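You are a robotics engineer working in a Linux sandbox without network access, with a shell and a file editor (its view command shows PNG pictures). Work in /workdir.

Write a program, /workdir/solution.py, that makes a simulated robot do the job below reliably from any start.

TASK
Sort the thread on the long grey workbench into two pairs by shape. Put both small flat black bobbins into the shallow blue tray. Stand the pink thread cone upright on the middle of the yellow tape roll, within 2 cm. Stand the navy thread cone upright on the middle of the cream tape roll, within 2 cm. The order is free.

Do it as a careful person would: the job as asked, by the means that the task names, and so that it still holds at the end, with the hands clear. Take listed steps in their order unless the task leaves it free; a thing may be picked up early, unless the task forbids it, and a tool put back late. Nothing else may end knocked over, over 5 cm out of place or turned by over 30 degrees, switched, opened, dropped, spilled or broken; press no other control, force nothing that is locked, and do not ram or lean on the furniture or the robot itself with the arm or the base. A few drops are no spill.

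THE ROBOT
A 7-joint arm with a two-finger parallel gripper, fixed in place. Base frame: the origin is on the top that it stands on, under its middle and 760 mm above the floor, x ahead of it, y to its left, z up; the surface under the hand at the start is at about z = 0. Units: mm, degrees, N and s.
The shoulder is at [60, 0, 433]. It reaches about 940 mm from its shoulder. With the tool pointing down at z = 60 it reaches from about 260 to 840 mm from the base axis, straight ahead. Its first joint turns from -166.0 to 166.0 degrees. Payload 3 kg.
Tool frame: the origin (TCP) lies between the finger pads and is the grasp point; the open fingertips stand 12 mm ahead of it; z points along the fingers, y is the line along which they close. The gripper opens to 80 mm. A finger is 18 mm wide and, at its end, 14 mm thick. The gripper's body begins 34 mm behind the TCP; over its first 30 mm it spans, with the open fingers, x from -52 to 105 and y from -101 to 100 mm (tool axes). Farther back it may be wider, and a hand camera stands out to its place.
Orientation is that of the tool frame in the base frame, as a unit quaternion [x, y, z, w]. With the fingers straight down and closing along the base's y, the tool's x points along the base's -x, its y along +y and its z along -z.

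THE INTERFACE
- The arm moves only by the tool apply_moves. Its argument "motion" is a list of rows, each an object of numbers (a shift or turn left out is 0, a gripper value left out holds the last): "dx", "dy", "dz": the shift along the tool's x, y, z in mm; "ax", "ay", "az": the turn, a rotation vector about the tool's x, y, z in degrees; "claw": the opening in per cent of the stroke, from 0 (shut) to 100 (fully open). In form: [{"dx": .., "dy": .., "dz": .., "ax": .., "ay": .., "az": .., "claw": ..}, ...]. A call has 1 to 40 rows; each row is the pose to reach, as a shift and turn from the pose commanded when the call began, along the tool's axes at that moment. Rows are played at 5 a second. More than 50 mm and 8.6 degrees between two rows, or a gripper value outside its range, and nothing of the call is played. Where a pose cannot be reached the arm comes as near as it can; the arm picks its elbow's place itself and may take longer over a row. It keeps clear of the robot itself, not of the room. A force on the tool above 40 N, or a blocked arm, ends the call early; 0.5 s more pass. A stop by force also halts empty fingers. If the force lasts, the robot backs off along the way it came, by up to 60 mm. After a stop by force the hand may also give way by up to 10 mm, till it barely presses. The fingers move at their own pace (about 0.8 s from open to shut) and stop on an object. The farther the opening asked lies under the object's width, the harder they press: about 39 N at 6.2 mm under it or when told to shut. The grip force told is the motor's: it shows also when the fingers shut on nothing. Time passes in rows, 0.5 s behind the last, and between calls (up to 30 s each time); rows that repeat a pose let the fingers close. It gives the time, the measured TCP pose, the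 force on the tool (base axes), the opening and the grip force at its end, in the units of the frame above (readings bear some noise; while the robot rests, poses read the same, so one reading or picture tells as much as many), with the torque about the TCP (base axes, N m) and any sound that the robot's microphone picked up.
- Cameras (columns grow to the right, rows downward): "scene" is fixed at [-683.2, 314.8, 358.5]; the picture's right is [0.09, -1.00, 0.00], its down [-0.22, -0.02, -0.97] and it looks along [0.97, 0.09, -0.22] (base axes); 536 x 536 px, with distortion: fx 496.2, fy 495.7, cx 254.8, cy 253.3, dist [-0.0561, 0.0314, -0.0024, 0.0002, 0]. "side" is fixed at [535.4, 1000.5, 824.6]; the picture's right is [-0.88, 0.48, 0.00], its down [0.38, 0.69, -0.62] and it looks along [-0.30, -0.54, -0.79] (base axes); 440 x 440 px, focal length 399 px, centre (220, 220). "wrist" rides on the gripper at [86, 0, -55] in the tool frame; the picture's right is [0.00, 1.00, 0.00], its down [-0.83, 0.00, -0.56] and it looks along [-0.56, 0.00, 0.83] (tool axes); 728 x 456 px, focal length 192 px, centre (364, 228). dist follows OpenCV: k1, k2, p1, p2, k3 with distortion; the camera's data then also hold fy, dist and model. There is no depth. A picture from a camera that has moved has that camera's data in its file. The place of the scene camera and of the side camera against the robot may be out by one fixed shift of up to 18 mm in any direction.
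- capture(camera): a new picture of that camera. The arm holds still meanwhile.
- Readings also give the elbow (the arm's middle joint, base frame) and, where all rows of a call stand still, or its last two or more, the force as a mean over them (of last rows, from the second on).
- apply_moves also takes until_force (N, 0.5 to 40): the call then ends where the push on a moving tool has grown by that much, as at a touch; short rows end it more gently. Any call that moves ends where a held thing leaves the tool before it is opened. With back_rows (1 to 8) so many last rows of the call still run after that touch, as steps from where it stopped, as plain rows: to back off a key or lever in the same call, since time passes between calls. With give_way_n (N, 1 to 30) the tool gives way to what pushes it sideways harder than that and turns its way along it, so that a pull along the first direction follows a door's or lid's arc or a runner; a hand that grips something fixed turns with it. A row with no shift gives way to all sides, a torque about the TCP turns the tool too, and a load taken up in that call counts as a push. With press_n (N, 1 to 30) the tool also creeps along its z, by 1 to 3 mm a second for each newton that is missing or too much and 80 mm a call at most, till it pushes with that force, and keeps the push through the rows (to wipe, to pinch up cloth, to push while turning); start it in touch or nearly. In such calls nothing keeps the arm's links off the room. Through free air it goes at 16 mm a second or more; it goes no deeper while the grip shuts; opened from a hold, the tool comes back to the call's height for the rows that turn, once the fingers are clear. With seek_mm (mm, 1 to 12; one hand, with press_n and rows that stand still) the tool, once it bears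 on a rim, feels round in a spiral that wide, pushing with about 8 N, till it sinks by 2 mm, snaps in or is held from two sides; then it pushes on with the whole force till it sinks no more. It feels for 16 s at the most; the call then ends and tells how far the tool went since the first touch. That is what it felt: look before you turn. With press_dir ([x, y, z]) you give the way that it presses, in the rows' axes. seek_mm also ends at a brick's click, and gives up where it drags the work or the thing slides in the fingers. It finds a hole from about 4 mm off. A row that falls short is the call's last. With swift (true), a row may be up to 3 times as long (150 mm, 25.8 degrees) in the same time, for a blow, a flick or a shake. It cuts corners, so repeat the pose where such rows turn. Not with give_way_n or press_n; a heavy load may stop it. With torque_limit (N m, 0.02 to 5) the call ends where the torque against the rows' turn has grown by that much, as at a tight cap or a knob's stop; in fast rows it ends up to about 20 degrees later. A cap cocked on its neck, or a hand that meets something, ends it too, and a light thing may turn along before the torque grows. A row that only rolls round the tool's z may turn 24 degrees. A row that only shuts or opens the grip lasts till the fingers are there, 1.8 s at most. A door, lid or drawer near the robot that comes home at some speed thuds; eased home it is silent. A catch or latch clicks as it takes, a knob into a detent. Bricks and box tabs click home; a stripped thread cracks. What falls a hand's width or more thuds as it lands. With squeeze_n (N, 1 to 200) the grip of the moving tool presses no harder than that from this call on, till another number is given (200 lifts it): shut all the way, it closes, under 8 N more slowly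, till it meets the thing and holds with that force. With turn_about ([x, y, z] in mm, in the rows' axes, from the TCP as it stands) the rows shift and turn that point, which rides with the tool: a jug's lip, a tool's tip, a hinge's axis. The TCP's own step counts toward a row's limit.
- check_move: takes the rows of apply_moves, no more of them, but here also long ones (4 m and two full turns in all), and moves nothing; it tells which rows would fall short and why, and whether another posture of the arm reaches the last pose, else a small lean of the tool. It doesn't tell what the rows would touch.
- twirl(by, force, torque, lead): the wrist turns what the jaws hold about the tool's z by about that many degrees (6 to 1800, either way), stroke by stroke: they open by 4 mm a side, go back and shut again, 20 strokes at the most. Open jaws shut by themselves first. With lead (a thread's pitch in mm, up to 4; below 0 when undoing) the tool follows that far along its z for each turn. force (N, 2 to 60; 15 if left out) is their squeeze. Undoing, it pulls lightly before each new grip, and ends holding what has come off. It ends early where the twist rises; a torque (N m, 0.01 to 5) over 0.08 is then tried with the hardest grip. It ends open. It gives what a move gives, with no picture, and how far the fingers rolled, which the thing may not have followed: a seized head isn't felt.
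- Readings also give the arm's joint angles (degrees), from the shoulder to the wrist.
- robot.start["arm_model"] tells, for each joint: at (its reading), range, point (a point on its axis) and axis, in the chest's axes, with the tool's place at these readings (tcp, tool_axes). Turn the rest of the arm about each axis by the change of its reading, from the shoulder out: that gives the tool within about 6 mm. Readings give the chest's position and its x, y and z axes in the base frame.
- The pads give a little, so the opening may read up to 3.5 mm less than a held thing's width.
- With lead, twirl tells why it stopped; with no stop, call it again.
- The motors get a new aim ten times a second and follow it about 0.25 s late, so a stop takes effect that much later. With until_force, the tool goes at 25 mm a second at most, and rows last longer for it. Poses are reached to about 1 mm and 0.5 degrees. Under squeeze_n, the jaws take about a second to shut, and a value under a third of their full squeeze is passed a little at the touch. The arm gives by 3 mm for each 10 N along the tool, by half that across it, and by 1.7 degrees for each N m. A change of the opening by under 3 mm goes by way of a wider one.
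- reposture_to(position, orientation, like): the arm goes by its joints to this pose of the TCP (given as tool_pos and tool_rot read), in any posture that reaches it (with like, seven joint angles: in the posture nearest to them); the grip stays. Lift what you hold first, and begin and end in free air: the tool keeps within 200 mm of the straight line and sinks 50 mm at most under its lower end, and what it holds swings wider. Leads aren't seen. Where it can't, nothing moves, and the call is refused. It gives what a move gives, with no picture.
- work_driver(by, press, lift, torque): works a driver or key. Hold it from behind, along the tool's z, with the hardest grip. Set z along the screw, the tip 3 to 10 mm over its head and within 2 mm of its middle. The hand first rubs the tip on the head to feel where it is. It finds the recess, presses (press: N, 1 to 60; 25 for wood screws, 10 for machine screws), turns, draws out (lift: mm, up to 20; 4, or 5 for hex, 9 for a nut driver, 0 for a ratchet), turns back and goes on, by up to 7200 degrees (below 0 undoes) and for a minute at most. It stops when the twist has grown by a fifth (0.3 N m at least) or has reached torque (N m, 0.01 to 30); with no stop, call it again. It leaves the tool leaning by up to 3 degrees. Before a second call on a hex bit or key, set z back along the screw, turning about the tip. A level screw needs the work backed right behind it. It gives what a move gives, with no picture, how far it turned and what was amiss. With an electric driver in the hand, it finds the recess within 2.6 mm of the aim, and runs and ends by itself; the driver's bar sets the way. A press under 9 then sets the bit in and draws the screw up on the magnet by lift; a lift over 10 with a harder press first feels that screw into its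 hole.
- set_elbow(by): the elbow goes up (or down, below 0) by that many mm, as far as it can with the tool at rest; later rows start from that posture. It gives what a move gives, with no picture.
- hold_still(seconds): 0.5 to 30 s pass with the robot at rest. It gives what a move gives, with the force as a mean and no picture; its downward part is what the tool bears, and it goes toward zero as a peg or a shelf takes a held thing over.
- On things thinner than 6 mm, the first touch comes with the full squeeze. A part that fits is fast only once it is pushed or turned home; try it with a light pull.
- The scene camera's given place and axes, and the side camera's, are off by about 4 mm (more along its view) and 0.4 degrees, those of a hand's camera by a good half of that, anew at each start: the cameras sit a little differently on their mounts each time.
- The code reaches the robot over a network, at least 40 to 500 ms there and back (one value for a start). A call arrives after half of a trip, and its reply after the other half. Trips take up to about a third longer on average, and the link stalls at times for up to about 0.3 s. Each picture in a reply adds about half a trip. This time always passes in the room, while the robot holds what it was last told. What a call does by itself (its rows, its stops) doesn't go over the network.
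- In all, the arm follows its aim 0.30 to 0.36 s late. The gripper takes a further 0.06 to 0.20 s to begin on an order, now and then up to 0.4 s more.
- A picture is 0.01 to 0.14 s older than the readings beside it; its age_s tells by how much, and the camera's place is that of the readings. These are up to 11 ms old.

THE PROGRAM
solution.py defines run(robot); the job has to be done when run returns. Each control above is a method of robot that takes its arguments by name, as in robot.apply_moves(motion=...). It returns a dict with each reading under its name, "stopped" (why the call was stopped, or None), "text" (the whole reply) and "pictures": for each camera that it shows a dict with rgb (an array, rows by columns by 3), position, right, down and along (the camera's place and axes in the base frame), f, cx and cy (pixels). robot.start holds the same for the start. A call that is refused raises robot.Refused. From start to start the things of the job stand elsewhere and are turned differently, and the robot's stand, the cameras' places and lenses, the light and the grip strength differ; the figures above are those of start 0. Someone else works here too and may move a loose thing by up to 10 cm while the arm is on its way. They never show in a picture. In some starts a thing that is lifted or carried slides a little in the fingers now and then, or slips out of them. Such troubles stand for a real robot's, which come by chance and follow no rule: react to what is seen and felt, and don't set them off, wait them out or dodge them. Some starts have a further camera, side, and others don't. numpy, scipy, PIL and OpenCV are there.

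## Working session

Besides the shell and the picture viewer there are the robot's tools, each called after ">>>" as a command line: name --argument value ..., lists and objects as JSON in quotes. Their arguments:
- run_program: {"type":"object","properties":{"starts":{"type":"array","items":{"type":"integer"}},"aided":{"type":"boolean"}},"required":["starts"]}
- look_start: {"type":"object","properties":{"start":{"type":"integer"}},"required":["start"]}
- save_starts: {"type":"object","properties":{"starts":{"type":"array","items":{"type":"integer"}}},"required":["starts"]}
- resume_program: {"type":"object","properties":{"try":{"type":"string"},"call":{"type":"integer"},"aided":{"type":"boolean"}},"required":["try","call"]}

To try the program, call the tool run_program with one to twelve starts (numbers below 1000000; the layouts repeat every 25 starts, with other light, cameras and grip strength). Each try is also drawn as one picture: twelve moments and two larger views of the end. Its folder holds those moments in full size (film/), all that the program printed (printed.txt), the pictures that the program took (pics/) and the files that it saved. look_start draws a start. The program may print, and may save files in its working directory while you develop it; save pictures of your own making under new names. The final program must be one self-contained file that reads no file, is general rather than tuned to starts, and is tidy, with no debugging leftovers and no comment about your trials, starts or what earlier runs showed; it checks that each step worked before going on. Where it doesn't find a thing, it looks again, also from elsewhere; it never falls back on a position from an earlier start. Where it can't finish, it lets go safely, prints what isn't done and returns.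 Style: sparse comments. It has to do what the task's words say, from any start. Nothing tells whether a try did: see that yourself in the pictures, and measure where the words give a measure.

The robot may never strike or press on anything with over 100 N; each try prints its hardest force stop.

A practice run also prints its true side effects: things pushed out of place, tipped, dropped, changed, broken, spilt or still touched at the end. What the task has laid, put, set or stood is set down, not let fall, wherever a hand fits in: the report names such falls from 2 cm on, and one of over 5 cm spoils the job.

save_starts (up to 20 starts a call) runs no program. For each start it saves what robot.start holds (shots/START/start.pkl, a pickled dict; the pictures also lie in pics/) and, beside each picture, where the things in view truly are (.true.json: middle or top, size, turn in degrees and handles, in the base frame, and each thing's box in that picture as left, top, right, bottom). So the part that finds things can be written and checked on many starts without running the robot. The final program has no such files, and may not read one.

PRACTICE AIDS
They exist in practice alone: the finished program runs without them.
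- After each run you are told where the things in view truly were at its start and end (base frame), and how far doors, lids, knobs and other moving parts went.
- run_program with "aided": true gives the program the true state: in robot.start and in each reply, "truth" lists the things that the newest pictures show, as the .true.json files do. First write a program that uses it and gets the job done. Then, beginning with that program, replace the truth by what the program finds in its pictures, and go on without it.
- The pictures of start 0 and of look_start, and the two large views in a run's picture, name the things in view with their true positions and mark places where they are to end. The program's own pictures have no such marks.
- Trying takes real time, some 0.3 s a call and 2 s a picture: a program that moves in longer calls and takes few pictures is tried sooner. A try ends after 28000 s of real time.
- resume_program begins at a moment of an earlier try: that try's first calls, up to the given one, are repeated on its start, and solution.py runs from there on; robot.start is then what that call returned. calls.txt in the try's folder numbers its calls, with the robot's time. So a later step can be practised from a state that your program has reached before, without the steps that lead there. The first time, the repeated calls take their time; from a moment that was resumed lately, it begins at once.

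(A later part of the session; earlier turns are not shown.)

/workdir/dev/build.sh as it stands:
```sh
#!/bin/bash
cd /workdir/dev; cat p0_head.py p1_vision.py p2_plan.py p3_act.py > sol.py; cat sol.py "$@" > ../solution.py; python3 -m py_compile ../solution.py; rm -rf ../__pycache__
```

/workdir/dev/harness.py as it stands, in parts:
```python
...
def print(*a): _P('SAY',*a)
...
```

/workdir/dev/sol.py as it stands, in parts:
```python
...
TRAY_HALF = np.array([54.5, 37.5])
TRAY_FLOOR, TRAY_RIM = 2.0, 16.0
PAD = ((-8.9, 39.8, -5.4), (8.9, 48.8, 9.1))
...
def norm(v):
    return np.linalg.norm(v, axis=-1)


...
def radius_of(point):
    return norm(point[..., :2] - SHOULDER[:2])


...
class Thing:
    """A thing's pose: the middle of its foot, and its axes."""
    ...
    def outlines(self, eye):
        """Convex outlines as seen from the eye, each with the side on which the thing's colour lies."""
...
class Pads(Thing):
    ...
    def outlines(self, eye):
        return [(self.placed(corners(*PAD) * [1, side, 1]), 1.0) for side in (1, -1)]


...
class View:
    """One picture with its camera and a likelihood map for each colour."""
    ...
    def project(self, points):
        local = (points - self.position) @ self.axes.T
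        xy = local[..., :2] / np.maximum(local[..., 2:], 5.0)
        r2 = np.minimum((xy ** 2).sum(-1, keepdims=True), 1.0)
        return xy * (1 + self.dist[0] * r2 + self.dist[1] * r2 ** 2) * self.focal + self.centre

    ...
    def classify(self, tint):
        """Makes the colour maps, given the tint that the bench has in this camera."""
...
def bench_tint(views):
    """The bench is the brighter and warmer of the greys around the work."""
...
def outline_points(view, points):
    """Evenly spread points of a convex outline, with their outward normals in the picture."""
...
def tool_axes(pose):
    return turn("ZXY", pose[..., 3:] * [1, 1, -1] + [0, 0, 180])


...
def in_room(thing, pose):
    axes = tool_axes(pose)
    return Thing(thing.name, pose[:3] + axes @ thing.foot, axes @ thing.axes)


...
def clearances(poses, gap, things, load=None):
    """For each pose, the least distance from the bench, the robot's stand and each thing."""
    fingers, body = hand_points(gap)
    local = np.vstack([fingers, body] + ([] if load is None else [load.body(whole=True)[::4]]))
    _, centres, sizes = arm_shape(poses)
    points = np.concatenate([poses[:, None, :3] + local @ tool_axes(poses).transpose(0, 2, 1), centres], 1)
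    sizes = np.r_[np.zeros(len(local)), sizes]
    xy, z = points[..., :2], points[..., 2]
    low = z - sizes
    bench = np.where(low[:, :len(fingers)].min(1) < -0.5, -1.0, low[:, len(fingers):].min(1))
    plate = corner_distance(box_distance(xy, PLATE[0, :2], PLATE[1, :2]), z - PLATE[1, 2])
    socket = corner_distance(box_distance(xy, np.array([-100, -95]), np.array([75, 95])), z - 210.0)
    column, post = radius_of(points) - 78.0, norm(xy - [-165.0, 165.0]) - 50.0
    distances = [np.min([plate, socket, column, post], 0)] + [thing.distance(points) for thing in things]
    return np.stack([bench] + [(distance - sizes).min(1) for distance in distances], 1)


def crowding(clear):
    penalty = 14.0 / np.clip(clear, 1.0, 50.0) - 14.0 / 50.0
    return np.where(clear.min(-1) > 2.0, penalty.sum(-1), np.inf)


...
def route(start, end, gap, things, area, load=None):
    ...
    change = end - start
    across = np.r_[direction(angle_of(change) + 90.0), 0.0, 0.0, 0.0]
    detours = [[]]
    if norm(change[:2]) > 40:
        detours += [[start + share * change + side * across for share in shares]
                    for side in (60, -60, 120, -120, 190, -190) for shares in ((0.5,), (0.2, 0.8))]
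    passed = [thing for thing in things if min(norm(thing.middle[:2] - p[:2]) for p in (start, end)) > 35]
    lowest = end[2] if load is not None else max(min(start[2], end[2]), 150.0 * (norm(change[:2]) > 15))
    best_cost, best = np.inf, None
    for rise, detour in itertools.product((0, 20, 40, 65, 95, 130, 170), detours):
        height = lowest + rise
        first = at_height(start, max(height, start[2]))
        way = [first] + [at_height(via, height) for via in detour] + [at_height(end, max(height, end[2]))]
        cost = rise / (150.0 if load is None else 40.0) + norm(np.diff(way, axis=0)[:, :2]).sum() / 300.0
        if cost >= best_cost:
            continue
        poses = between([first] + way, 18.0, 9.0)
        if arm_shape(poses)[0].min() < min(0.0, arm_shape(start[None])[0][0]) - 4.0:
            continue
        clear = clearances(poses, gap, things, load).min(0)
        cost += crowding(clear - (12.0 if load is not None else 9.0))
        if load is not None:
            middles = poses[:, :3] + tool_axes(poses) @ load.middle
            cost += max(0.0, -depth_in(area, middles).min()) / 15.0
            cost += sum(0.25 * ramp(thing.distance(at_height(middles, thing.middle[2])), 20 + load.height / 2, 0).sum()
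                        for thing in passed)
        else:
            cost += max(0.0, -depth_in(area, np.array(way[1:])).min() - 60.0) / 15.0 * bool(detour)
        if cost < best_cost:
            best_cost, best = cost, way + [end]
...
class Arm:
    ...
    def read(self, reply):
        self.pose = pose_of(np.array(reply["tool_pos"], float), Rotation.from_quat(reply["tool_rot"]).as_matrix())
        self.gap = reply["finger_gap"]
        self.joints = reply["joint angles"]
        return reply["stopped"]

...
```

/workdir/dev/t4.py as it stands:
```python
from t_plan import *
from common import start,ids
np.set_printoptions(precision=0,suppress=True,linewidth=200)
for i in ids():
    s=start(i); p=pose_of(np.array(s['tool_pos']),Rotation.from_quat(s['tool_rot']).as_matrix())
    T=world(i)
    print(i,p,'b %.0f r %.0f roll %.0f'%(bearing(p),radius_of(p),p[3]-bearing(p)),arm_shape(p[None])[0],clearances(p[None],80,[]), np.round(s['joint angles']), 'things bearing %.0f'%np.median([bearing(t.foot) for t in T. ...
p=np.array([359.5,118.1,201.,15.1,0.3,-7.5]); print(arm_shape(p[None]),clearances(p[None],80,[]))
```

```bash
cd /workdir/dev && python3 - <<'E'
import re
s=open('p2_plan.py').read()
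s=s.replace("""    column, post = radius_of(points) - 78.0, norm(xy - [-165.0, 165.0]) - 50.0
""","""    column = np.where(z < 430.0, radius_of(points) - 78.0, np.inf)
    post = norm(xy - [-165.0, 165.0]) - 50.0
""")
s=s.replace("""        clear = clearances(poses, gap, things, load).min(0)
        cost += crowding(clear - (12.0 if load is not None else 9.0))
""","""        cost += crowding(clearances(poses, gap, things, load).min(0) - margins)
""")
s=s.replace("""    best_cost, best = np.inf, None
    for rise""","""    margins = np.full(2 + len(things), 9.0 if load is None else 12.0)
    margins[1] = min(margins[1], clearances(np.array([start, end]), gap, [], load)[:, 1].min() - 8.0)
    best_cost, best = np.inf, None
    for rise""")
open('p2_plan.py','w').write(s)
s=open('p0_head.py').read()
s=s.replace("TRAY_FLOOR, TRAY_RIM = 2.0, 16.0","TRAY_FLOOR, TRAY_RIM = 4.0, 16.0")
open('p0_head.py','w').write(s)
E
./build.sh harness.py; python3 t4.py | head -33 | cut -c1-90; python3 t_plan.py 17 13 4 16 18 22
cat > show.py <<'E'
import sys,pickle
from sol import *
np.set_printoptions(precision=1,suppress=True,linewidth=200)
def load(run): return pickle.load(open(f'/workdir/runs/{run}/log.pkl','rb'))
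def view(e,L=None):
    p=dict(e['pic']); p['rgb']=cv2.imdecode(p['rgb'],1)
    v=View(p,(e['pose'][:3],tool_axes(e['pose']),e['gap']) if e['cam']=='wrist' else None)
    m,t=(e['mount'],e['tint']) if e['mount'] is not None or L is None else (L[-1]['mount'],L[-1]['tint'])
    if e['cam']=='wrist' and m is not None: v.position+=v.hand[1]@m; v.classify(t)
    else: v.classify(bench_tint([v]))
    return v
def things(e):
    T={n:Thing(n,*x) for n,x in e['things'].items()}
    if e['load']: T[e['load'][0]]=in_room(Thing(*e['load']),e['pose'])
    return T
def draw(v,T,k=2,crop=None):
    im=cv2.resize(v.rgb[...,::-1].astype(np.uint8),None,fx=k,fy=k,interpolation=cv2.INTER_CUBIC)
    for t in T:
        if (t.middle-v.position)@v.axes[2]<20: continue
        for pts,s in t.outlines(v.position):
            for p in v.project(outline_points(v,pts)[0]): cv2.circle(im,tuple(np.round((p+.5)*k-.5).astype(int).tolist()),1,(0,255,0) if s>0 else (0,0,255),-1)
    return im if crop is None else im[crop[1]*k:crop[3]*k,crop[0]*k:crop[2]*k]
if __name__=='__main__':
    L=load(sys.argv[1]); ns=list(map(int,sys.argv[2].split(','))); k=int(sys.argv[3]) if len(sys.argv)>3 else 1
    crop=tuple(map(int,sys.argv[4].split(','))) if len(sys.argv)>4 else None
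    ims=[]
    for i,e in enumerate(L):
        if e['n'] in ns:
            nx=dict(L[min(i+1,len(L)-1)]); nx['pose']=e['pose']
            same=(nx['load'] is None)==(e['load'] is None)
            print(e['n'],e['stack'],e['pose']); ims.append(draw(view(e,L),things(nx if same else e).values(),k,crop))
    w=max(1,1500//ims[0].shape[1])
    while len(ims)%w and len(ims)>w: ims.append(ims[0]*0)
    cv2.imwrite('/workdir/pics/z.png',np.vstack([np.hstack(ims[i:i+w]) for i in range(0,len(ims),w)]))
E
python3 show.py 008_start4 44,48,51 3 284,100,444,400
```

```text
0 [-94. 322. 292.   0.   0.   0.] b 116 r 357 roll -116 [-15.] [[326. -43.]] [ 50. -49.  7
1 [498. 256. 264.   0.   0.   0.] b 30 r 507 roll -30 [130.] [[298. 332.]] [ 30.   8.   0.
2 [513. 112. 367.   0.   0.   0.] b 14 r 467 roll -14 [158.] [[401. 289.]] [ 11.  -9.   3.
3 [454. 106. 309.   0.   0.   0.] b 15 r 408 roll -15 [113.] [[343. 223.]] [ 13. -13.   2.
4 [ 458. -159.  338.    0.    0.    0.] b -22 r 429 roll 22 [141.] [[372. 247.]] [ 12. -15
5 [421. 241. 358.   0.   0.   0.] b 34 r 434 roll -34 [149.] [[392. 248.]] [ 32. -14.   2.
6 [499. 253. 297.   0.   0.   0.] b 30 r 507 roll -30 [139.] [[331. 323.]] [ 30.   4.   0.
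7 [538. -61. 365.   0.   0.   0.] b -7 r 482 roll 7 [158.] [[399. 303.]] [ 17.  -7. -24. 1
8 [ 463. -168.  331.    0.    0.    0.] b -23 r 436 roll 23 [146.] [[365. 255.]] [ 18. -14
9 [379. 286. 364.   0.   0.   0.] b 42 r 428 roll -42 [132.] [[398. 226.]] [ 40. -15.   2.
10 [104. 380. 316.   0.   0.   0.] b 83 r 383 roll -83 [49.] [[350.  76.]] [ 78. -18.   6.
11 [476.  94. 306.   0.   0.   0.] b 13 r 426 roll -13 [130.] [[340. 241.]] [ 10.  -9.   2
12 [473.  18. 341.   0.   0.   0.] b 3 r 413 roll -3 [127.] [[375. 227.]] [  2. -16.   1. 
13 [ 126. -384.  365.    0.    0.    0.] b -80 r 390 roll 80 [114.] [[399. 209.]] [-80. -2
14 [473.  47. 335.   0.   0.   0.] b 7 r 415 roll -7 [127.] [[369. 229.]] [  4. -15.   2. 
15 [420. 326. 268.   0.   0.   0.] b 42 r 486 roll -42 [129.] [[302. 285.]] [ 41.   5.   1
16 [ 229. -425.  344.    0.    0.    0.] b -68 r 458 roll 68 [150.] [[378. 278.]] [-68.  -
17 [491. 269. 267.   0.   0.   0.] b 32 r 508 roll -32 [131.] [[301. 328.]] [ 32.   8.   0
18 [ 465. -208.  279.    0.    0.    0.] b -27 r 455 roll 27 [129.] [[313. 277.]] [-26.  -
19 [484. -35. 290.   0.   0.   0.] b -5 r 425 roll 5 [125.] [[324. 239.]] [ 12.  -7. -17. 
20 [378. 322. 264.   0.   0.   0.] b 45 r 453 roll -45 [124.] [[298. 257.]] [ 45.   1.   0
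21 [ 300. -295.  286.    0.    0.    0.] b -51 r 381 roll 51 [81.] [[320. 210.]] [-51. -14
22 [ 436. -213.  335.    0.    0.    0.] b -30 r 432 roll 30 [143.] [[369. 256.]] [ 16. -1
23 [312. 431. 346.   0.   0.   0.] b 60 r 500 roll -60 [97.] [[380. 223.]] [ 58.  -2.   1.
24 [378. 289. 369.   0.   0.   0.] b 42 r 430 roll -42 [131.] [[403. 225.]] [ 40. -16.   2
25 [458. 254. 302.   0.   0.   0.] b 33 r 472 roll -33 [138.] [[336. 291.]] [ 31.  -2.   1
30 [495. 262. 296.   0.   0.   0.] b 31 r 508 roll -31 [139.] [[330. 321.]] [ 31.   5.  -0
38 [ 294. -386.  287.    0.    0.    0.] b -59 r 451 roll 59 [132.] [[321. 274.]] [-58.  -
55 [470. 174. 342.   0.   0.   0.] b 23 r 445 roll -23 [149.] [[376. 264.]] [ 21. -10.   2
63 [ 474. -101.  315.    0.    0.    0.] b -14 r 427 roll 14 [132.] [[349. 241.]] [ 15. -1
1003 [555.  51. 294.   0.   0.   0.] b 6 r 498 roll -6 [138.] [[328. 311.]] [  5.   3.   1
1005 [370. 404. 344.   0.   0.   0.] b 53 r 509 roll -53 [111.] [[378. 251.]] [ 52.  -0.  
1013 [  76. -462.  318.    0.    0.    0.] b -88 r 462 roll 88 [142.] [[352. 283.]] [-88. 
17 3s  | fi 4.3 t10 r151>55 h62/0 | pi 0.4 t-0 r-2>1 h60/0 | se 4.4 t0 r-11>57 h62/1 | na 1.1 t22 r1>3 h91/0
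13 3s  | se 3.2 t0 r-3>81 h62/0 | pi 2.4 t-38 r2>-1 h60/0 | fi 6.3 t-20 r28>-96 h62/0 | na 1.7 t30 r-2>-3 h91/0
4 3s  | fi 3.3 t-10 r-10>76 h62/0 | se 4.8 t0 r-64>79 h62/0 | pi 0.5 t-8 r2>1 h80/2 | na 1.3 t22 r2>-1 h91/0
16 3s  | fi 3.0 t0 r66>-31 h62/0 | se 4.5 t0 r-1>-33 h62/0 | pi 1.3 t22 r-1>-0 h60/0 | na 1.6 t-30 r-0>4 h91/0
18 3s  | fi 4.3 t-30 r-6>56 h62/0 | pi 0.5 t-8 r0>3 h60/0 | na 0.5 t8 r-1>2 h91/0 | se 4.1 t0 r-3>54 h62/1
22 4s  | fi 4.7 t-30 r38>-82 h62/2 | pi 3.0 t38 r40>-2 h60/0 | se 4.2 t0 r2>-80 h62/1 | na 1.1 t-22 r0>2 h91/0
44 ['transfer', 'pick', 'close_in', 'look', 'snap'] [ 620.5 -256.2   79.8  -22.6    0.2   -7.8]
48 ['transfer', 'place', 'look_around_for', 'look', 'snap'] [357.7 116.7 118.4  15.   -0.1  -7.9]
51 ['transfer', 'place', 'seat', 'look', 'snap'] [358.7 117.8  97.9  15.1   0.3  -7.6]
```

View /workdir/pics/z.png

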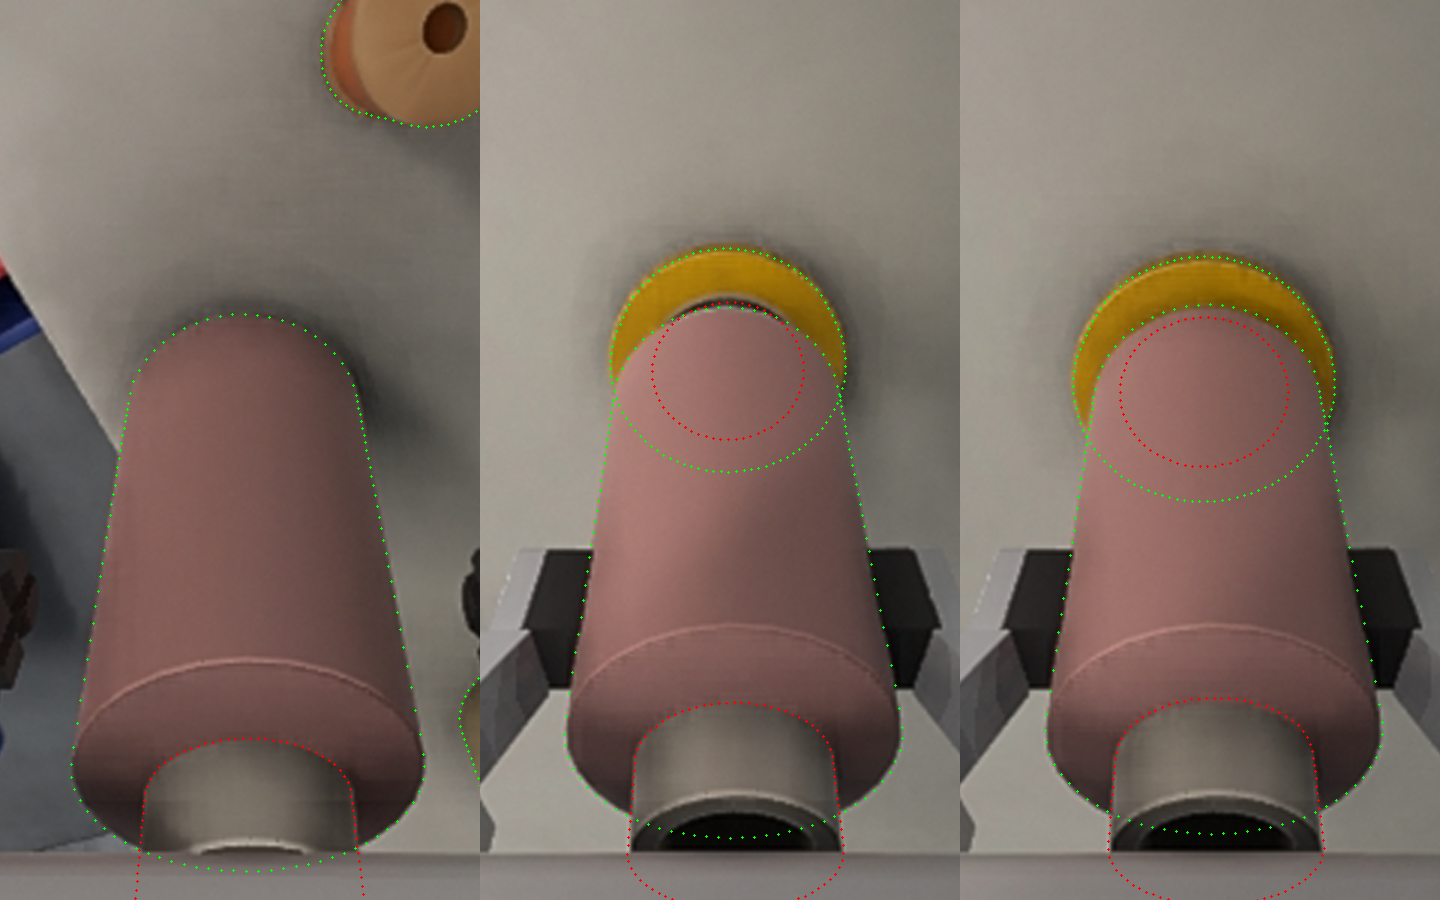

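>>> run_program --starts '[9,4,0,13,5,17]' --aided true

```text
start 9: the program ran to its end; ended at 1813 s after 1064 calls; force stops 0; side effects: none; picture: runs/009_start9/film.png
truly, at the start (base frame, mm): full bobbin middle [600.0, 324.0, 5.0], turned -89.0 degrees; bobbin tray top [734.0, 185.0, 2.0], turned -135.0 degrees; full bobbin middle [520.0, 272.0, 5.0], turned 77.0 degrees; pink thread cone middle [551.0, 484.0, 55.0], turned -121.0 degrees; yellow tape roll middle [759.0, 427.0, 7.0], turned 139.0 degrees; navy thread cone middle [431.0, 203.0, 55.0], turned -161.0 degrees; masking tape roll middle [566.0, 153.0, 23.0], turned -109.0 degrees; thread spool middle [628.0, 291.0, 22.0], turned -135.0 degrees
truly, at the end (base frame, mm): full bobbin middle [722.0, 192.0, 9.0], turned -81.0 degrees; bobbin tray top [733.0, 184.0, 2.0], turned -135.0 degrees; full bobbin middle [744.0, 174.0, 9.0], turned 146.0 degrees; pink thread cone middle [551.0, 484.0, 55.0], turned -121.0 degrees; yellow tape roll middle [759.0, 427.0, 7.0], turned 139.0 degrees; navy thread cone middle [431.0, 203.0, 55.0], turned -161.0 degrees; masking tape roll middle [566.0, 153.0, 23.0], turned -109.0 degrees

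start 4: the program ran to its end; ended at 1740 s after 891 calls; force stops 0; side effects: none; picture: runs/009_start4/film.png
truly, at the start (base frame, mm): full bobbin middle [269.0, -147.0, 5.0], turned -86.0 degrees; bobbin tray top [555.0, -22.0, 2.0], turned 163.0 degrees; full bobbin middle [598.0, -100.0, 5.0], turned 16.0 degrees; pink thread cone middle [621.0, -257.0, 55.0], turned 132.0 degrees; yellow tape roll middle [358.0, 117.0, 7.0], turned -90.0 degrees; navy thread cone middle [899.0, -29.0, 55.0], turned -5.0 degrees; masking tape roll middle [797.0, -190.0, 23.0], turned -33.0 degrees; thread spool middle [550.0, -194.0, 22.0], turned 0.0 degrees; bobbin tray middle [555.0, -22.0, 8.0], turned 163.0 degrees
truly, at the end (base frame, mm): full bobbin middle [269.0, -147.0, 5.0], turned -86.0 degrees; bobbin tray top [555.0, -22.0, 2.0], turned 163.0 degrees; full bobbin middle [598.0, -100.0, 5.0], turned 16.0 degrees; pink thread cone middle [621.0, -257.0, 55.0], turned 132.0 degrees; yellow tape roll middle [358.0, 117.0, 7.0], turned -90.0 degrees; navy thread cone middle [899.0, -29.0, 55.0], turned -5.0 degrees; masking tape roll middle [797.0, -190.0, 23.0], turned -33.0 degrees; thread spool middle [550.0, -194.0, 22.0], turned 0.0 degrees; bobbin tray middle [555.0, -22.0, 8.0], turned 163.0 degrees

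start 0: the program ran to its end; ended at 24 s after 64 calls; force stops 0; side effects: none; picture: runs/009_start0/film.png
truly, at the start (base frame, mm): full bobbin middle [21.0, 339.0, 5.0], turned 129.0 degrees; bobbin tray top [383.0, 654.0, 2.0], turned 125.0 degrees; full bobbin middle [300.0, 628.0, 5.0], turned 0.0 degrees; pink thread cone middle [244.0, 503.0, 55.0], turned -88.0 degrees; yellow tape roll middle [183.0, 362.0, 7.0], turned 4.0 degrees; navy thread cone middle [541.0, 696.0, 55.0], turned -110.0 degrees; masking tape roll middle [349.0, 824.0, 23.0], turned 45.0 degrees
truly, at the end (base frame, mm): full bobbin middle [21.0, 339.0, 5.0], turned 129.0 degrees; bobbin tray top [383.0, 654.0, 2.0], turned 125.0 degrees; full bobbin middle [300.0, 628.0, 5.0], turned 0.0 degrees; pink thread cone middle [244.0, 503.0, 55.0], turned -88.0 degrees; yellow tape roll middle [183.0, 362.0, 7.0], turned 4.0 degrees; navy thread cone middle [541.0, 696.0, 55.0], turned -110.0 degrees; masking tape roll middle [349.0, 824.0, 23.0], turned 45.0 degrees

start 13: the program ran to its end; ended at 2912 s after 1650 calls; force stops 0; side effects: none; picture: runs/009_start13/film.png
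truly, at the start (base frame, mm): full bobbin middle [127.0, -226.0, 5.0], turned -10.0 degrees; bobbin tray top [535.0, -196.0, 2.0], turned -35.0 degrees; full bobbin middle [447.0, -598.0, 5.0], turned 76.0 degrees; pink thread cone middle [221.0, -309.0, 55.0], turned 40.0 degrees; yellow tape roll middle [229.0, 4.0, 7.0], turned 171.0 degrees; navy thread cone middle [603.0, -649.0, 55.0], turned 125.0 degrees; masking tape roll middle [752.0, -471.0, 23.0], turned 71.0 degrees; thread spool middle [385.0, -315.0, 22.0], turned -45.0 degrees
truly, at the end (base frame, mm): full bobbin middle [508.0, -179.0, 9.0], turned -6.0 degrees; bobbin tray top [535.0, -196.0, 2.0], turned -35.0 degrees; full bobbin middle [529.0, -206.0, 9.0], turned 16.0 degrees; pink thread cone middle [536.0, -410.0, 55.0], turned -91.0 degrees; yellow tape roll middle [229.0, 4.0, 7.0], turned 171.0 degrees; navy thread cone middle [603.0, -649.0, 55.0], turned 125.0 degrees; masking tape roll middle [752.0, -471.0, 23.0], turned 71.0 degrees; thread spool middle [385.0, -315.0, 22.0], turned -45.0 degrees; bobbin tray middle [535.0, -196.0, 8.0], turned -35.0 degrees

start 5: the program crashed; ended at 510 s after 260 calls; force stops 1, the hardest at 40 N; side effects: cone navy is still touched; picture: runs/009_start5/film.png
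truly, at the start (base frame, mm): full bobbin middle [306.0, 234.0, 5.0], turned -83.0 degrees; bobbin tray top [515.0, 680.0, 2.0], turned -53.0 degrees; full bobbin middle [753.0, 477.0, 5.0], turned 67.0 degrees; pink thread cone middle [485.0, 370.0, 55.0], turned 101.0 degrees; yellow tape roll middle [412.0, 289.0, 7.0], turned 145.0 degrees; navy thread cone middle [618.0, 496.0, 55.0], turned -121.0 degrees; masking tape roll middle [697.0, 563.0, 23.0], turned 123.0 degrees; thread spool middle [541.0, 470.0, 22.0], turned 45.0 degrees
truly, at the end (base frame, mm): full bobbin middle [504.0, 673.0, 9.0], turned 50.0 degrees; bobbin tray top [515.0, 680.0, 2.0], turned -53.0 degrees; full bobbin middle [791.0, 569.0, 5.0], turned -115.0 degrees; pink thread cone middle [415.0, 292.0, 68.0], turned 102.0 degrees; yellow tape roll middle [411.0, 289.0, 7.0], turned 145.0 degrees; navy thread cone middle [698.0, 563.0, 99.0], turned -121.0 degrees; masking tape roll middle [698.0, 564.0, 23.0], turned 124.0 degrees; thread spool middle [541.0, 470.0, 22.0], turned 45.0 degrees; bobbin tray middle [515.0, 680.0, 8.0], turned -53.0 degrees
Traceback (most recent call last):
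  File "solution.py", line 1356, in run
    _run(r)
    ~~~~^^^
  File "solution.py", line 1288, in run
    job.run()
    ~~~~~~~^^
  File "solution.py", line 1277, in run
    if not self.ready_jobs() or not self.work():
                                    ~~~~~~~~~^^
  File "solution.py", line 1265, in work
    return any(self.make_room_for(name) for name in order)
  File "solution.py", line 1265, in <genexpr>
    return any(self.make_room_for(name) for name in order)
               ~~~~~~~~~~~~~~~~~~^^^^^^
  File "solution.py", line 1227, in make_room_for
    return any(self.transfer(lambda: self.aside(cone, self.things[cone].tilt < 20, place))
  File "solution.py", line 1227, in <genexpr>
    return any(self.transfer(lambda: self.aside(cone, self.things[cone].tilt < 20, place))
               ~~~~~~~~~~~~~^^^^^^^^^^^^^^^^^^^^^^^^^^^^^^^^^^^^^^^^^^^^^^^^^^^^^^^^^^^^^^
  File "solution.py", line 1216, in transfer
    self.place(make_goal)
    ~~~~~~~~~~^^^^^^^^^^^
  File "solution.py", line 1188, in place
    goal = make_goal()
  File "solution.py", line 1227, in <lambda>
    return any(self.transfer(lambda: self.aside(cone, self.things[cone].tilt < 20, place))
                                                      ~~~~~~~~~~~^^^^^^
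KeyError: 'navy cone'

start 17: the program ran to its end; ended at 992 s after 523 calls; force stops 0; side effects: none; picture: runs/009_start17/film.png
truly, at the start (base frame, mm): full bobbin middle [-8.0, 278.0, 5.0], turned -168.0 degrees; bobbin tray top [190.0, 658.0, 2.0], turned 45.0 degrees; full bobbin middle [351.0, 584.0, 5.0], turned 20.0 degrees; pink thread cone middle [417.0, 494.0, 55.0], turned 168.0 degrees; yellow tape roll middle [111.0, 334.0, 7.0], turned -168.0 degrees; navy thread cone middle [485.0, 699.0, 55.0], turned -60.0 degrees; masking tape roll middle [311.0, 793.0, 23.0], turned 45.0 degrees; thread spool middle [296.0, 552.0, 22.0], turned 45.0 degrees
truly, at the end (base frame, mm): full bobbin middle [-38.0, 191.0, 5.0], turned -163.0 degrees; bobbin tray top [191.0, 659.0, 2.0], turned 45.0 degrees; full bobbin middle [182.0, 668.0, 9.0], turned 152.0 degrees; pink thread cone middle [111.0, 336.0, 68.0], turned 172.0 degrees; yellow tape roll middle [111.0, 335.0, 7.0], turned -168.0 degrees; navy thread cone middle [310.0, 792.0, 99.0], turned -52.0 degrees; masking tape roll middle [311.0, 793.0, 23.0], turned 45.0 degrees; thread spool middle [296.0, 552.0, 22.0], turned 45.0 degrees; bobbin tray middle [191.0, 659.0, 8.0], turned 45.0 degrees
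```

```bash
cd /workdir/runs; for s in 9 4; do echo == $s; head -52 009_start$s/out.txt | cut -c1-250; done; echo == 0; head -8 009_start0/out.txt | cut -c1-300
```

```text
== 9
[8 6s] mount [-1.6 -0.9  2.1] tint [-1.8 -6.1]
[35 57s] survey yell[759 427   7] e[-0.1 -0.3] | crea[565 153  22] e[-1.4  0.3] | pink[552 484  55] e[1.1 0. ] | tray[732 185   8] e[-2.4  0.5] | spoo[627 292  22] e[-1.2  0.7] | firs[600 324   5] e[ 0.2 -0.2] | seco[520 272   5] e[-0.3  0.5] | navy[
[38 66s] approach first bobbin tray [600.  324.3  14.4 120.    0.  -10. ] roll 89 clear 18.6 [ 40  39  -8 108  -9  35 -79]
[39 66s]   look z149  firs[599 325   5] e[-1.3  0.8] 
[41 70s]   look z95  firs[599 325   5] e[-1.3  1.1] 
[43 73s]   look z44 NOTSEEN firs[599 325   5] e[-1.3  1.1] 
[47 78s]   look z200  firs[598 324   5] e[-1.5  0.4] 
[49 80s] approach first bobbin tray [598.2 324.8  14.4 120.    0.  -10. ] roll 89 clear 19.6 [ 40  45  -8 105  -9  31 -78]
[50 80s]   look z100  firs[599 325   5] e[-1.3  0.8] 
[52 84s]   look z45 NOTSEEN firs[599 325   5] e[-1.3  0.8] 
[56 89s]   look z199  firs[598 324   5] e[-1.5  0.4] 
[58 91s] approach first bobbin tray [598.2 324.8  14.4 120.    0.  -10. ] roll 89 clear 19.6 [ 41  46  -9 105  -6  31 -80]
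[59 91s]   look z99  firs[599 325   5] e[-1.2  1. ] 
[61 94s]   look z46 NOTSEEN firs[599 325   5] e[-1.2  1. ] 
[65 99s]   look z199  firs[599 324   5] e[-1.2  0.5] 
[67 102s] approach first bobbin tray [598.5 324.9  14.4 120.    0.  -10. ] roll 89 clear 19.6 [ 41  45  -9 105  -8  31 -79]
[68 102s]   look z103  firs[599 325   5] e[-1.4  0.9] 
[70 105s]   look z41 NOTSEEN firs[599 325   5] e[-1.4  0.9] 
[74 110s]   look z199  firs[598 324   5] e[-1.6  0.2] 
[76 112s] approach first bobbin tray [598.2 324.6  14.4 120.    0.  -10. ] roll 89 clear 19.8 [ 41  45  -9 106  -7  31 -79]
[77 112s]   look z101  firs[599 325   5] e[-1.3  0.8] 
[79 116s]   look z45 NOTSEEN firs[599 325   5] e[-1.3  0.8] 
[83 121s]   look z199  firs[598 324   5] e[-1.8  0.3] 
[83 121s] SAY Looking again: the first bobbin did not stay in its place
[83 121s] let_go
[130 201s] survey yell[759 427   7] e[ 0.1 -0.1] | crea[565 153  22] e[-1.5  0. ] | pink[552 484  55] e[1.  0.1] | tray[732 185   8] e[-2.2  0.4] | spoo[627 292  21] e[-0.9  0.5] | firs[520 272   5] e[-0.4  0.4] | seco[600 324   5] e[-0.2  0.1] | nav
[134 213s] approach first bobbin tray [519.6 272.4  13.   67.5   0.    0. ] roll 37 clear 17.0 [ 51  29 -18 129  21  25 -52]
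[135 213s]   look z149  firs[520 273   5] e[-0.4  0.9] 
[137 217s]   look z96  firs[519 273   5] e[-0.7  1. ] 
[139 220s]   look z42  firs[520 273   5] e[-0.4  1.3] 
[142 225s] pick True [519.7 275.3  12.4  67.4  -0.1  -0.3] 20.8
[144 230s] carry [741.8 177.4  16.4 135.   -0.1  -0.3] roll 120 20.8 [  18   61   -3   82    4   37 -123]
[145 230s]   look z54  tray[733 186   8] e[-1.   0.8] 
[148 235s]   look z16  tray[733 186   8] e[-1.   1.1] 
[153 241s]   look z201  firs[742 174   9] tilt0.2 e[-0.7  0.1] 
[156 248s] approach second bobbin tray [599.8 324.2  14.4 127.5   0.  -10. ] roll 97 clear 19.6 [ 43  38 -11 109  -6  33 -88]
[157 248s]   look z151  seco[598 325   5] e[-1.6  0.6] 
[159 252s]   look z94  seco[598 325   5] e[-1.7  1.1] 
[161 255s]   look z46 NOTSEEN seco[598 325   5] e[-1.7  1.1] 
[165 260s]   look z200  seco[598 324   5] e[-1.7  0.4] 
[167 262s] approach second bobbin tray [598.  324.8  14.4 127.5   0.  -10. ] roll 96 clear 20.5 [ 43  45 -11 107  -6  28 -87]
[168 262s]   look z100  seco[598 325   5] e[-1.7  1. ] 
[170 266s]   look z46 NOTSEEN seco[598 325   5] e[-1.7  1. ] 
[174 271s]   look z199  seco[598 324   5] e[-1.7  0.4] 
[176 273s] approach second bobbin tray [598.  324.8  14.4 127.5   0.  -10. ] roll 96 clear 20.6 [ 43  45 -11 107  -5  28 -88]
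[177 273s]   look z99  seco[598 325   5] e[-1.6  0.9] 
[179 276s]   look z47 NOTSEEN seco[598 325   5] e[-1.6  0.9] 
[183 281s]   look z200  seco[598 324   5] e[-1.7  0.4] 
[185 284s] approach second bobbin tray [598.  324.8  14.4 127.5   0.  -10. ] roll 96 clear 20.5 [ 43  45 -11 107  -5  28 -88]
[186 284s]   look z99  seco[598 325   5] e[-1.6  0.8] 
[188 287s]   look z45 NOTSEEN seco[598 325   5] e[-1.6  0.8] 
[192 292s]   look z200  seco[598 324   5] e[-1.6  0.3] 
== 4
[8 10s] mount [ 2.3 -1.8 -1.8] tint [ 2.8 -6.2]
[14 22s] survey yell[358 118   7] e[0.1 0.7] | crea[ 797 -189   22] e[0.3 1.2] | pink[ 622 -256   55] e[0.7 0.6] | navy[899 -28  55] e[-0.   1.1] | tray[556 -20   8] e[0.7 1.6] | spoo[ 551 -193   22] e[0.8 0.6] | firs[ 270 -147    5] e[0.9 0.5] | sec
[17 42s] approach first bobbin tray [ 270.3 -146.9   14.4  -45.     0.   -10. ] roll -10 clear 44.9 [  7   2 -39 174  12  15   0]
[18 42s]   look z152  firs[ 270 -147    5] e[0.6 0.2] 
[20 46s]   look z94  firs[ 270 -147    5] e[0.5 0. ] 
[22 51s]   look z44 NOTSEEN firs[ 270 -147    5] e[0.5 0. ] 
[25 56s]   look z150  firs[ 270 -147    5] e[0.8 0.4] 
[27 60s] approach first bobbin tray [ 270.2 -147.    14.4  -45.     0.   -10. ] roll -10 clear 44.9 [ -7  19 -13 165  59  10 -34]
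[28 60s]   look z101  firs[ 269 -147    5] e[0.5 0.2] 
[30 64s]   look z44 NOTSEEN firs[ 269 -147    5] e[0.5 0.2] 
[33 69s]   look z151  firs[ 270 -147    5] e[0.7 0.3] 
[35 73s] approach first bobbin tray [ 270.1 -147.1   14.4  -45.     0.   -10. ] roll -10 clear 44.9 [ -4  20 -15 165  61  11 -35]
[36 73s]   look z100  firs[ 269 -147    5] e[0.4 0.1] 
[38 78s]   look z43 NOTSEEN firs[ 269 -147    5] e[0.4 0.1] 
[41 83s]   look z150  firs[ 270 -147    5] e[0.7 0.3] 
[43 87s] approach first bobbin tray [ 270.1 -147.1   14.4  -45.     0.   -10. ] roll -10 clear 44.9 [ -4  20 -15 165  61  11 -35]
[44 87s]   look z99  firs[ 269 -147    5] e[0.5 0.1] 
[46 91s]   look z46 NOTSEEN firs[ 269 -147    5] e[0.5 0.1] 
[49 96s]   look z150  firs[ 270 -147    5] e[0.6 0.2] 
[51 100s] approach first bobbin tray [ 270.  -147.1   14.4  -45.     0.   -10. ] roll -10 clear 44.9 [ -4  20 -15 165  62  11 -37]
[52 100s]   look z101  firs[ 270 -147    5] e[0.7 0.3] 
[54 105s]   look z44 NOTSEEN firs[ 270 -147    5] e[0.7 0.3] 
[56 108s]   look z99  firs[ 269 -147    5] e[0.3 0. ] 
[56 108s] SAY Looking again: the first bobbin did not stay in its place
[56 108s] let_go
[60 121s] reposture [-23.8, -8.5, -5.1, 136.4, 2.5, 71.9, 7.8]
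[70 138s] survey yell[358 117   7] e[0.  0.5] | crea[ 797 -189   22] e[0.5 0.9] | pink[ 622 -256   55] e[1.1 0.5] | navy[899 -28  55] e[0.3 1.1] | tray[556 -21   8] e[0.8 0.8] | spoo[ 551 -194   22] e[1.1 0.4] | firs[ 270 -147    5] e[0.6 0.3] | seco
[73 157s] approach first bobbin tray [ 270.  -147.    14.4  -45.     0.   -10. ] roll -10 clear 44.9 [-22   2 -10 174  10  14   2]
[74 157s]   look z149  firs[ 270 -147    5] e[0.7 0. ] 
[76 162s]   look z96  firs[ 270 -147    5] e[0.5 0.1] 
[78 166s]   look z45 NOTSEEN firs[ 270 -147    5] e[0.5 0.1] 
[81 171s]   look z149  firs[ 270 -147    5] e[0.5 0.3] 
[83 175s] approach first bobbin tray [ 269.9 -147.1   14.4  -45.     0.   -10. ] roll -10 clear 44.9 [-30  18   2 169  33   4 -15]
[84 175s]   look z101  firs[ 270 -147    5] e[0.5 0.1] 
[86 180s]   look z44 NOTSEEN firs[ 270 -147    5] e[0.5 0.1] 
[89 184s]   look z149  firs[ 269 -147    5] e[0.2 0.4] 
[91 188s] approach first bobbin tray [ 269.6 -147.    14.4  -45.     0.   -10. ] roll -10 clear 44.9 [-27  18   1 168  38   5 -19]
[92 188s]   look z101  firs[ 270 -147    5] e[ 0.5 -0. ] 
[94 193s]   look z44 NOTSEEN firs[ 270 -147    5] e[ 0.5 -0. ] 
[96 196s]   look z99  firs[ 270 -147    5] e[0.6 0.2] 
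[98 199s] approach first bobbin tray [ 269.9 -147.2   14.4  -45.     0.   -10. ] roll -10 clear 44.9 [-25  18   0 168  40   5 -21]
[99 199s]   look z100  firs[ 269 -147    5] e[ 0.3 -0.1] 
[101 204s]   look z44 NOTSEEN firs[ 269 -147    5] e[ 0.3 -0.1] 
[104 209s]   look z151  firs[ 269 -147    5] e[0.5 0.4] 
[106 213s] approach first bobbin tray [ 269.8 -147.    14.4  -45.     0.   -10. ] roll -10 clear 44.9 [-23  18  -1 167  47   6 -26]
[107 213s]   look z98  firs[ 270 -147    5] e[0.6 0.1] 
[109 217s]   look z44 NOTSEEN firs[ 270 -147    5] e[0.6 0.1] 
[112 222s]   look z149  firs[ 270 -147    5] e[0.7 0.2] 
[112 222s] SAY Looking again: the first bobbin did not stay in its place
[112 222s] let_go
[125 246s] survey yell[358 118   7] e[-0.1  0.6] | crea[ 798 -189   22] e[0.5 0.8] | pink[ 622 -256   55] e[1.  0.5] | navy[899 -28  55] e[0.3 1.1] | tray[556 -21   8] e[0.6 0.7] | spoo[ 551 -193   22] e[1.1 0.5] | firs[ 270 -146    5] e[0.6 0.5] | s
[128 265s] approach first bobbin tray [ 270.  -146.9   14.4  -45.     0.   -10. ] roll -10 clear 44.9 [ -2   2 -31 173  11  15   1]
== 0
[3 0s] check would fall short: row 3, 4, 5, 6, 7, 8, 9, 10, 11, 12, 13 (row 3: the arm would meet the robot's body; short by 11.0 mm and 1.0 degrees; another posture of the arm reaches the last pose)
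[4 0s] check would fall short: row 3, 4, 5, 6, 7, 8, 9, 10 (row 3: the arm would meet the robot's body; short by 7.0 mm and 3.0 degrees; another posture of the arm reaches the last pose)
[4 0s] SAY Looking again: no place to look from can be reached
[4 0s] let_go
[7 0s] check would fall short: row 3, 4, 5, 6, 7, 8, 9, 10, 11, 12, 13 (row 3: the arm would meet the robot's body; short by 9.0 mm and 1.0 degrees; another posture of the arm reaches the last pose)
[8 0s] check would fall short: row 3, 4, 5, 6, 7, 8, 9, 10 (row 3: the arm would meet the robot's body; short by 7.0 mm and 3.0 degrees; another posture of the arm reaches the last pose)
[8 0s] SAY Looking again: no place to look from can be reached
[8 0s] let_go
```

```bash
cd /workdir/runs && echo == 9; grep -E "survey|SAY" 009_start9/out.txt | sed 's/survey.*seco/.../' | cut -c1-200 | head -5;  echo == 13; grep -vE "let_go" 009_start13/out.txt | cut -c1-210 | head -64
```

```text
== 9
[35 57s] ...[520 272   5] e[-0.3  0.5] | navy[430 204  55] e[-0.7  0.9] missing [] open 4
[83 121s] SAY Looking again: the first bobbin did not stay in its place
[130 201s] ...[600 324   5] e[-0.2  0.1] | navy[429 204  55] e[-1.8  1.2] missing [] open 4
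[201 303s] SAY Looking again: the second bobbin did not stay in its place
[230 356s] ...[742 172   9] e[-0.8 -2. ] | navy[430 205  55] e[-1.5  1.9] missing [] open 3
== 13
[8 9s] mount [-0.5  0.4  1.4] tint [-0.9 -3. ]
[28 57s] survey yell[228   2   7] e[-0.7 -2.1] | crea[ 750 -473   22] e[-1.7 -1.7] | pink[ 222 -311   55] e[ 0.9 -1.9] | navy[ 603 -650   55] e[-0.4 -1.3] | tray[ 534 -200    8] e[-0.7 -3.7] | spoo[ 386 -317   
[32 70s] approach second bobbin tray [ 450.  -600.4   13.   -60.     0.     0. ] roll -3 clear 47.0 [-40  53 -21  83  23  47  -9]
[33 70s]   look z151  seco[ 448 -599    5] e[ 0.8 -0.9] 
[35 74s]   look z96  seco[ 447 -599    5] e[ 0.4 -0.6] 
[37 78s]   look z42  seco[ 448 -598    5] e[ 0.8 -0.4] 
[39 83s] pick True [ 448.5 -597.6   12.9  -60.3    0.     0. ] 20.9
[41 89s] carry [ 526.6 -211.    16.9 -120.     0.     0. ] roll -96 20.9 [  3  44 -21 125  48  19  61]
[42 89s]   look z55  tray[ 536 -196    8] e[1.  0.2] 
[45 94s]   look z17  tray[ 536 -196    8] e[ 0.8 -0.2] 
[50 101s]   look z200  seco[ 529 -207    9] tilt0.1 e[-0.5 -0.5] 
[53 109s] approach pink cone yellow roll [ 221.9 -310.9   86.3  -60.     0.   -37.5] roll 2 clear 78.7 [-17  22 -44 138  14  65 -13]
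[54 109s]   look z190  pink[ 222 -309   55] e[ 0.7 -0.4] 
[56 113s]   look z138  pink[ 222 -309   55] e[ 0.8 -0.2] 
[58 117s]   look z87  pink[ 222 -309   55] e[ 1.1 -0.1] 
[59 120s] pick True [ 221.7 -308.7   86.6  -59.7   -0.1  -37.5] 46.6
[61 125s] carry [227.5   2.3 100.6   0.   -0.1 -37.5] roll -1 46.6 [ 17  11 -14 169   7  38  -4]
[62 125s]   look z127 NOTSEEN yell[228   2   7] e[-0.9 -1.8] held pink[228   1  95] tilt0.1 e[ 0.1 -0.6] gap 46.6 miss [ 0.  -0.9 26.6] true [-1. -2.]
[65 129s]   look z151  yell[230   3   7] e[ 1.1 -0.9] held pink[228  77 119] tilt0.1 e[-0.1 -0.1] gap 46.6 miss [-2.3 73.7 50.3] true [-1. 73.]
[67 132s] carry [230.    3.7 100.9   0.    0.2 -37.4] roll -1 46.6 [ 21  11 -18 168   9  38  -6]
[68 132s]   look z127 NOTSEEN yell[230   3   7] e[ 1.1 -0.9] held pink[231   2  95] tilt0.2 e[ 0.1 -0. ] gap 46.6 miss [ 1.  -1.3 26.3] true [ 2. -2.]
[71 136s]   look z153  yell[230   3   7] e[ 1.4 -1.1] held pink[231  78 121] tilt0.2 e[ 0.6 -0.3] gap 46.6 miss [ 0.1 74.7 52. ] true [ 1. 74.]
[73 139s] carry [230.2   3.7 100.6   0.    0.2 -37.3] roll -1 46.6 [ 21  11 -17 169   8  38  -6]
[74 139s]   look z126 NOTSEEN yell[230   3   7] e[ 1.4 -1.1] held pink[230   3  94] tilt0.3 e[ 0.2 -0.3] T1 gap 46.6 miss [ 0.1 -0.3 25.4] true [ 1. -1.]
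[77 142s]   look z151  yell[230   3   7] e[ 1.1 -0.9] held pink[230  78 119] tilt0.2 e[0.2 0.1] T1 gap 46.6 miss [ 0.3 75.  50.3] true [ 1. 74.]
[79 146s] carry [229.8   3.5 100.9   0.    0.1 -37.3] roll -1 46.6 [ 20  11 -16 169   8  38  -5]
[80 146s]   look z127 NOTSEEN yell[230   3   7] e[ 1.1 -0.9] held pink[229   3  95] tilt0.3 e[ 0.4 -0. ] gap 46.6 miss [-1.  -0.3 26.1] true [ 0. -1.]
[83 149s]   look z152  yell[230   3   7] e[ 1.3 -0.7] held pink[230  78 120] tilt0.2 e[-0.2 -0.2] gap 46.6 miss [-0.7 74.5 51.4] true [ 1. 74.]
[85 153s] carry [229.7   3.5 100.7   0.    0.2 -37.3] roll -1 46.6 [ 23  11 -19 169   9  38  -6]
[86 153s]   look z127 NOTSEEN yell[230   3   7] e[ 1.3 -0.7] held pink[231   3  95] tilt0.4 e[ 0.2 -0.7] gap 46.6 miss [ 1.2 -0.2 26.2] true [2. 0.]
[89 156s]   look z153  yell[230   3   7] e[ 0.9 -0.9] held pink[229  79 121] tilt0.1 e[ 0.2 -0.3] gap 46.6 miss [-0.8 75.5 52.2] true [ 0. 75.]
[91 159s] carry [229.6   3.6 100.5   0.    0.3 -37.3] roll -1 46.6 [ 22  12 -18 168   9  38  -6]
[92 159s]   look z127 NOTSEEN yell[230   3   7] e[ 0.9 -0.9] held pink[231   2  94] tilt0.2 e[ 0.4 -0.9] gap 46.6 miss [ 1.4 -1.2 25.6] true [ 2. -1.]
[95 163s]   look z151  yell[230   3   7] e[ 1.2 -0.9] held pink[231  77 119] tilt0.2 e[-0.1 -0.8] T1 gap 46.6 miss [ 0.7 74.2 50. ] true [ 2. 74.]
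[95 163s] SAY Looking again: the pink cone could not be set down
[98 174s] carry [ 534.6 -409.7   86.7    0.     0.2  -37.2] roll 41 46.6 [-16  64 -28  73   4  78 -38]
[109 193s] reposture [-50.9, -8.4, -3.3, 136.7, 2.7, 71.3, 7.2]
[133 245s] survey yell[229   2   7] e[-0.5 -2.2] | crea[ 751 -473   22] e[-0.8 -1.9] | pink[ 535 -411   55] e[-0.5 -1.8] | navy[ 603 -652   55] e[ 0.3 -2.8] | tray[ 534 -199    8] e[-1.3 -2.9] | spoo[ 386 -317 
[137 257s] approach first bobbin tray [ 129.  -227.1   15.3  -37.5    0.   -20. ] roll 36 clear 38.6 [-55   3 -16 171 -25  25 -10]
[138 257s]   look z148  firs[ 127 -226    5] e[ 0.3 -0.3] 
[140 261s]   look z95  firs[ 127 -226    5] e[ 0.2 -0.1] 
[142 265s]   look z46  firs[ 128 -226    5] e[0.6 0.2] 
[144 270s] pick True [ 129.  -226.8   14.8  -37.6    0.   -20. ] 19.7
[146 276s] carry [ 510.6 -182.5   18.8  -30.     0.   -20. ] roll -8 19.7 [-36  42  12 120 -10  39  13]
[147 276s]   look z56  tray[ 535 -196    8] e[-0.4 -0.1] 
[150 281s]   look z19  tray[ 535 -196    8] e[-0.2 -0.2] 
[155 289s]   look z201 NOTSEEN firs[ 509 -180    9] tilt0.3 e[ 1.4 -0.5] 
[155 289s] SAY Looking again: the first bobbin is not seen in its place
[206 392s] survey yell[229   2   7] e[-0.4 -2. ] | crea[ 751 -473   22] e[-1.2 -1.7] | pink[ 535 -411   55] e[-0.4 -1.8] | navy[ 603 -651   55] e[ 0.2 -2.2] | tray[ 534 -198    8] e[-0.6 -2.4] | spoo[ 386 -317 
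[209 401s] approach pink cone yellow roll [ 534.6 -410.8   86.3   -7.5   -0.   -37.5] roll 33 clear 88.9 [-41  53   9  72 -22  90 -20]
[210 401s]   look z190  pink[ 535 -410   55] e[ 0.1 -1.2] 
[212 405s]   look z139  pink[ 535 -410   55] e[-0.2 -0.8] 
[214 409s]   look z86  pink[ 535 -409   55] e[-0.1 -0.4] 
[215 412s] pick True [ 535.1 -409.8   86.2   -7.5   -0.5  -37.1] 45.2
[217 420s] carry [228.9   2.2 100.2   0.   -0.5 -37.1] roll -1 45.2 [-32  12  27 169 -12  39   9]
[218 420s]   look z129 NOTSEEN yell[229   2   7] e[-0.4 -2. ] held pink[229   2  97] tilt0.3 e[-0.  -0.9] gap 45.2 miss [ 0.2 -0.1 28.2] true [ 0. -1.]
[221 423s]   look z154  yell[230   3   7] e[ 1.3 -0.9] held pink[229  77 122] tilt0.3 e[0.1 0. ] gap 45.2 miss [-1.5 73.8 53.1] true [ 0. 73.]
[223 426s] carry [230.5   3.5 100.4   0.   -0.3 -37.1] roll -1 45.2 [-30  12  26 169 -12  38   9]
[224 426s]   look z127 NOTSEEN yell[230   3   7] e[ 1.3 -0.9] held pink[230   2  95] tilt0.2 e[-0.2 -0.6] gap 45.2 miss [-0.6 -0.9 26.3] true [ 1. -1.]
[227 430s]   look z152  yell[230   3   7] e[ 1.3 -1. ] held pink[231  78 120] tilt0.3 e[ 0.1 -0.7] gap 45.2 miss [ 0.6 75.2 51.1] true [ 2. 75.]
[229 433s] carry [230.7   3.5 100.4   0.   -0.2 -37.1] roll -1 45.2 [-33  12  28 169 -13  38  10]
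[230 433s]   look z126 NOTSEEN yell[230   3   7] e[ 1.3 -1. ] held pink[229   3  94] tilt0.4 e[ 0.3 -0.4] T1 gap 45.2 miss [-0.6 -0.5 25.7] true [ 0. -1.]
[233 436s]   look z152  yell[230   3   7] e[ 1.4 -0.9] held pink[229  78 120] tilt0.3 e[-0.1 -0.3] T1 gap 45.2 miss [-1.2 74.8 51.5] true [ 0. 74.]
[235 440s] carry [230.6   3.5 100.5   0.   -0.2 -37.1] roll -1 45.2 [-31  13  27 168 -12  39  10]
```

```bash
cd /workdir/dev && python3 show.py 009_start9 7,8,41,43,47,14 1
```

```text
8 ['run', 'run', 'survey', 'views_from', 'snap'] [354.3 273.4 359.6  52.7  -0.1 -19.8]
14 ['run', 'run', 'survey', 'views_from', 'snap'] [669.5 247.2 320.9   7.5  -0.  -10. ]
41 ['transfer', 'pick', 'close_in', 'look', 'snap'] [598.4 325.7  94.7 119.8   0.3  -9.6]
43 ['transfer', 'pick', 'close_in', 'look', 'snap'] [598.2 325.7  44.1 119.9  -0.3 -10.1]
47 ['pick', 'close_in', 'look_around_for', 'look', 'snap'] [598.  325.4 200.3 119.9  -0.3 -10.1]
```

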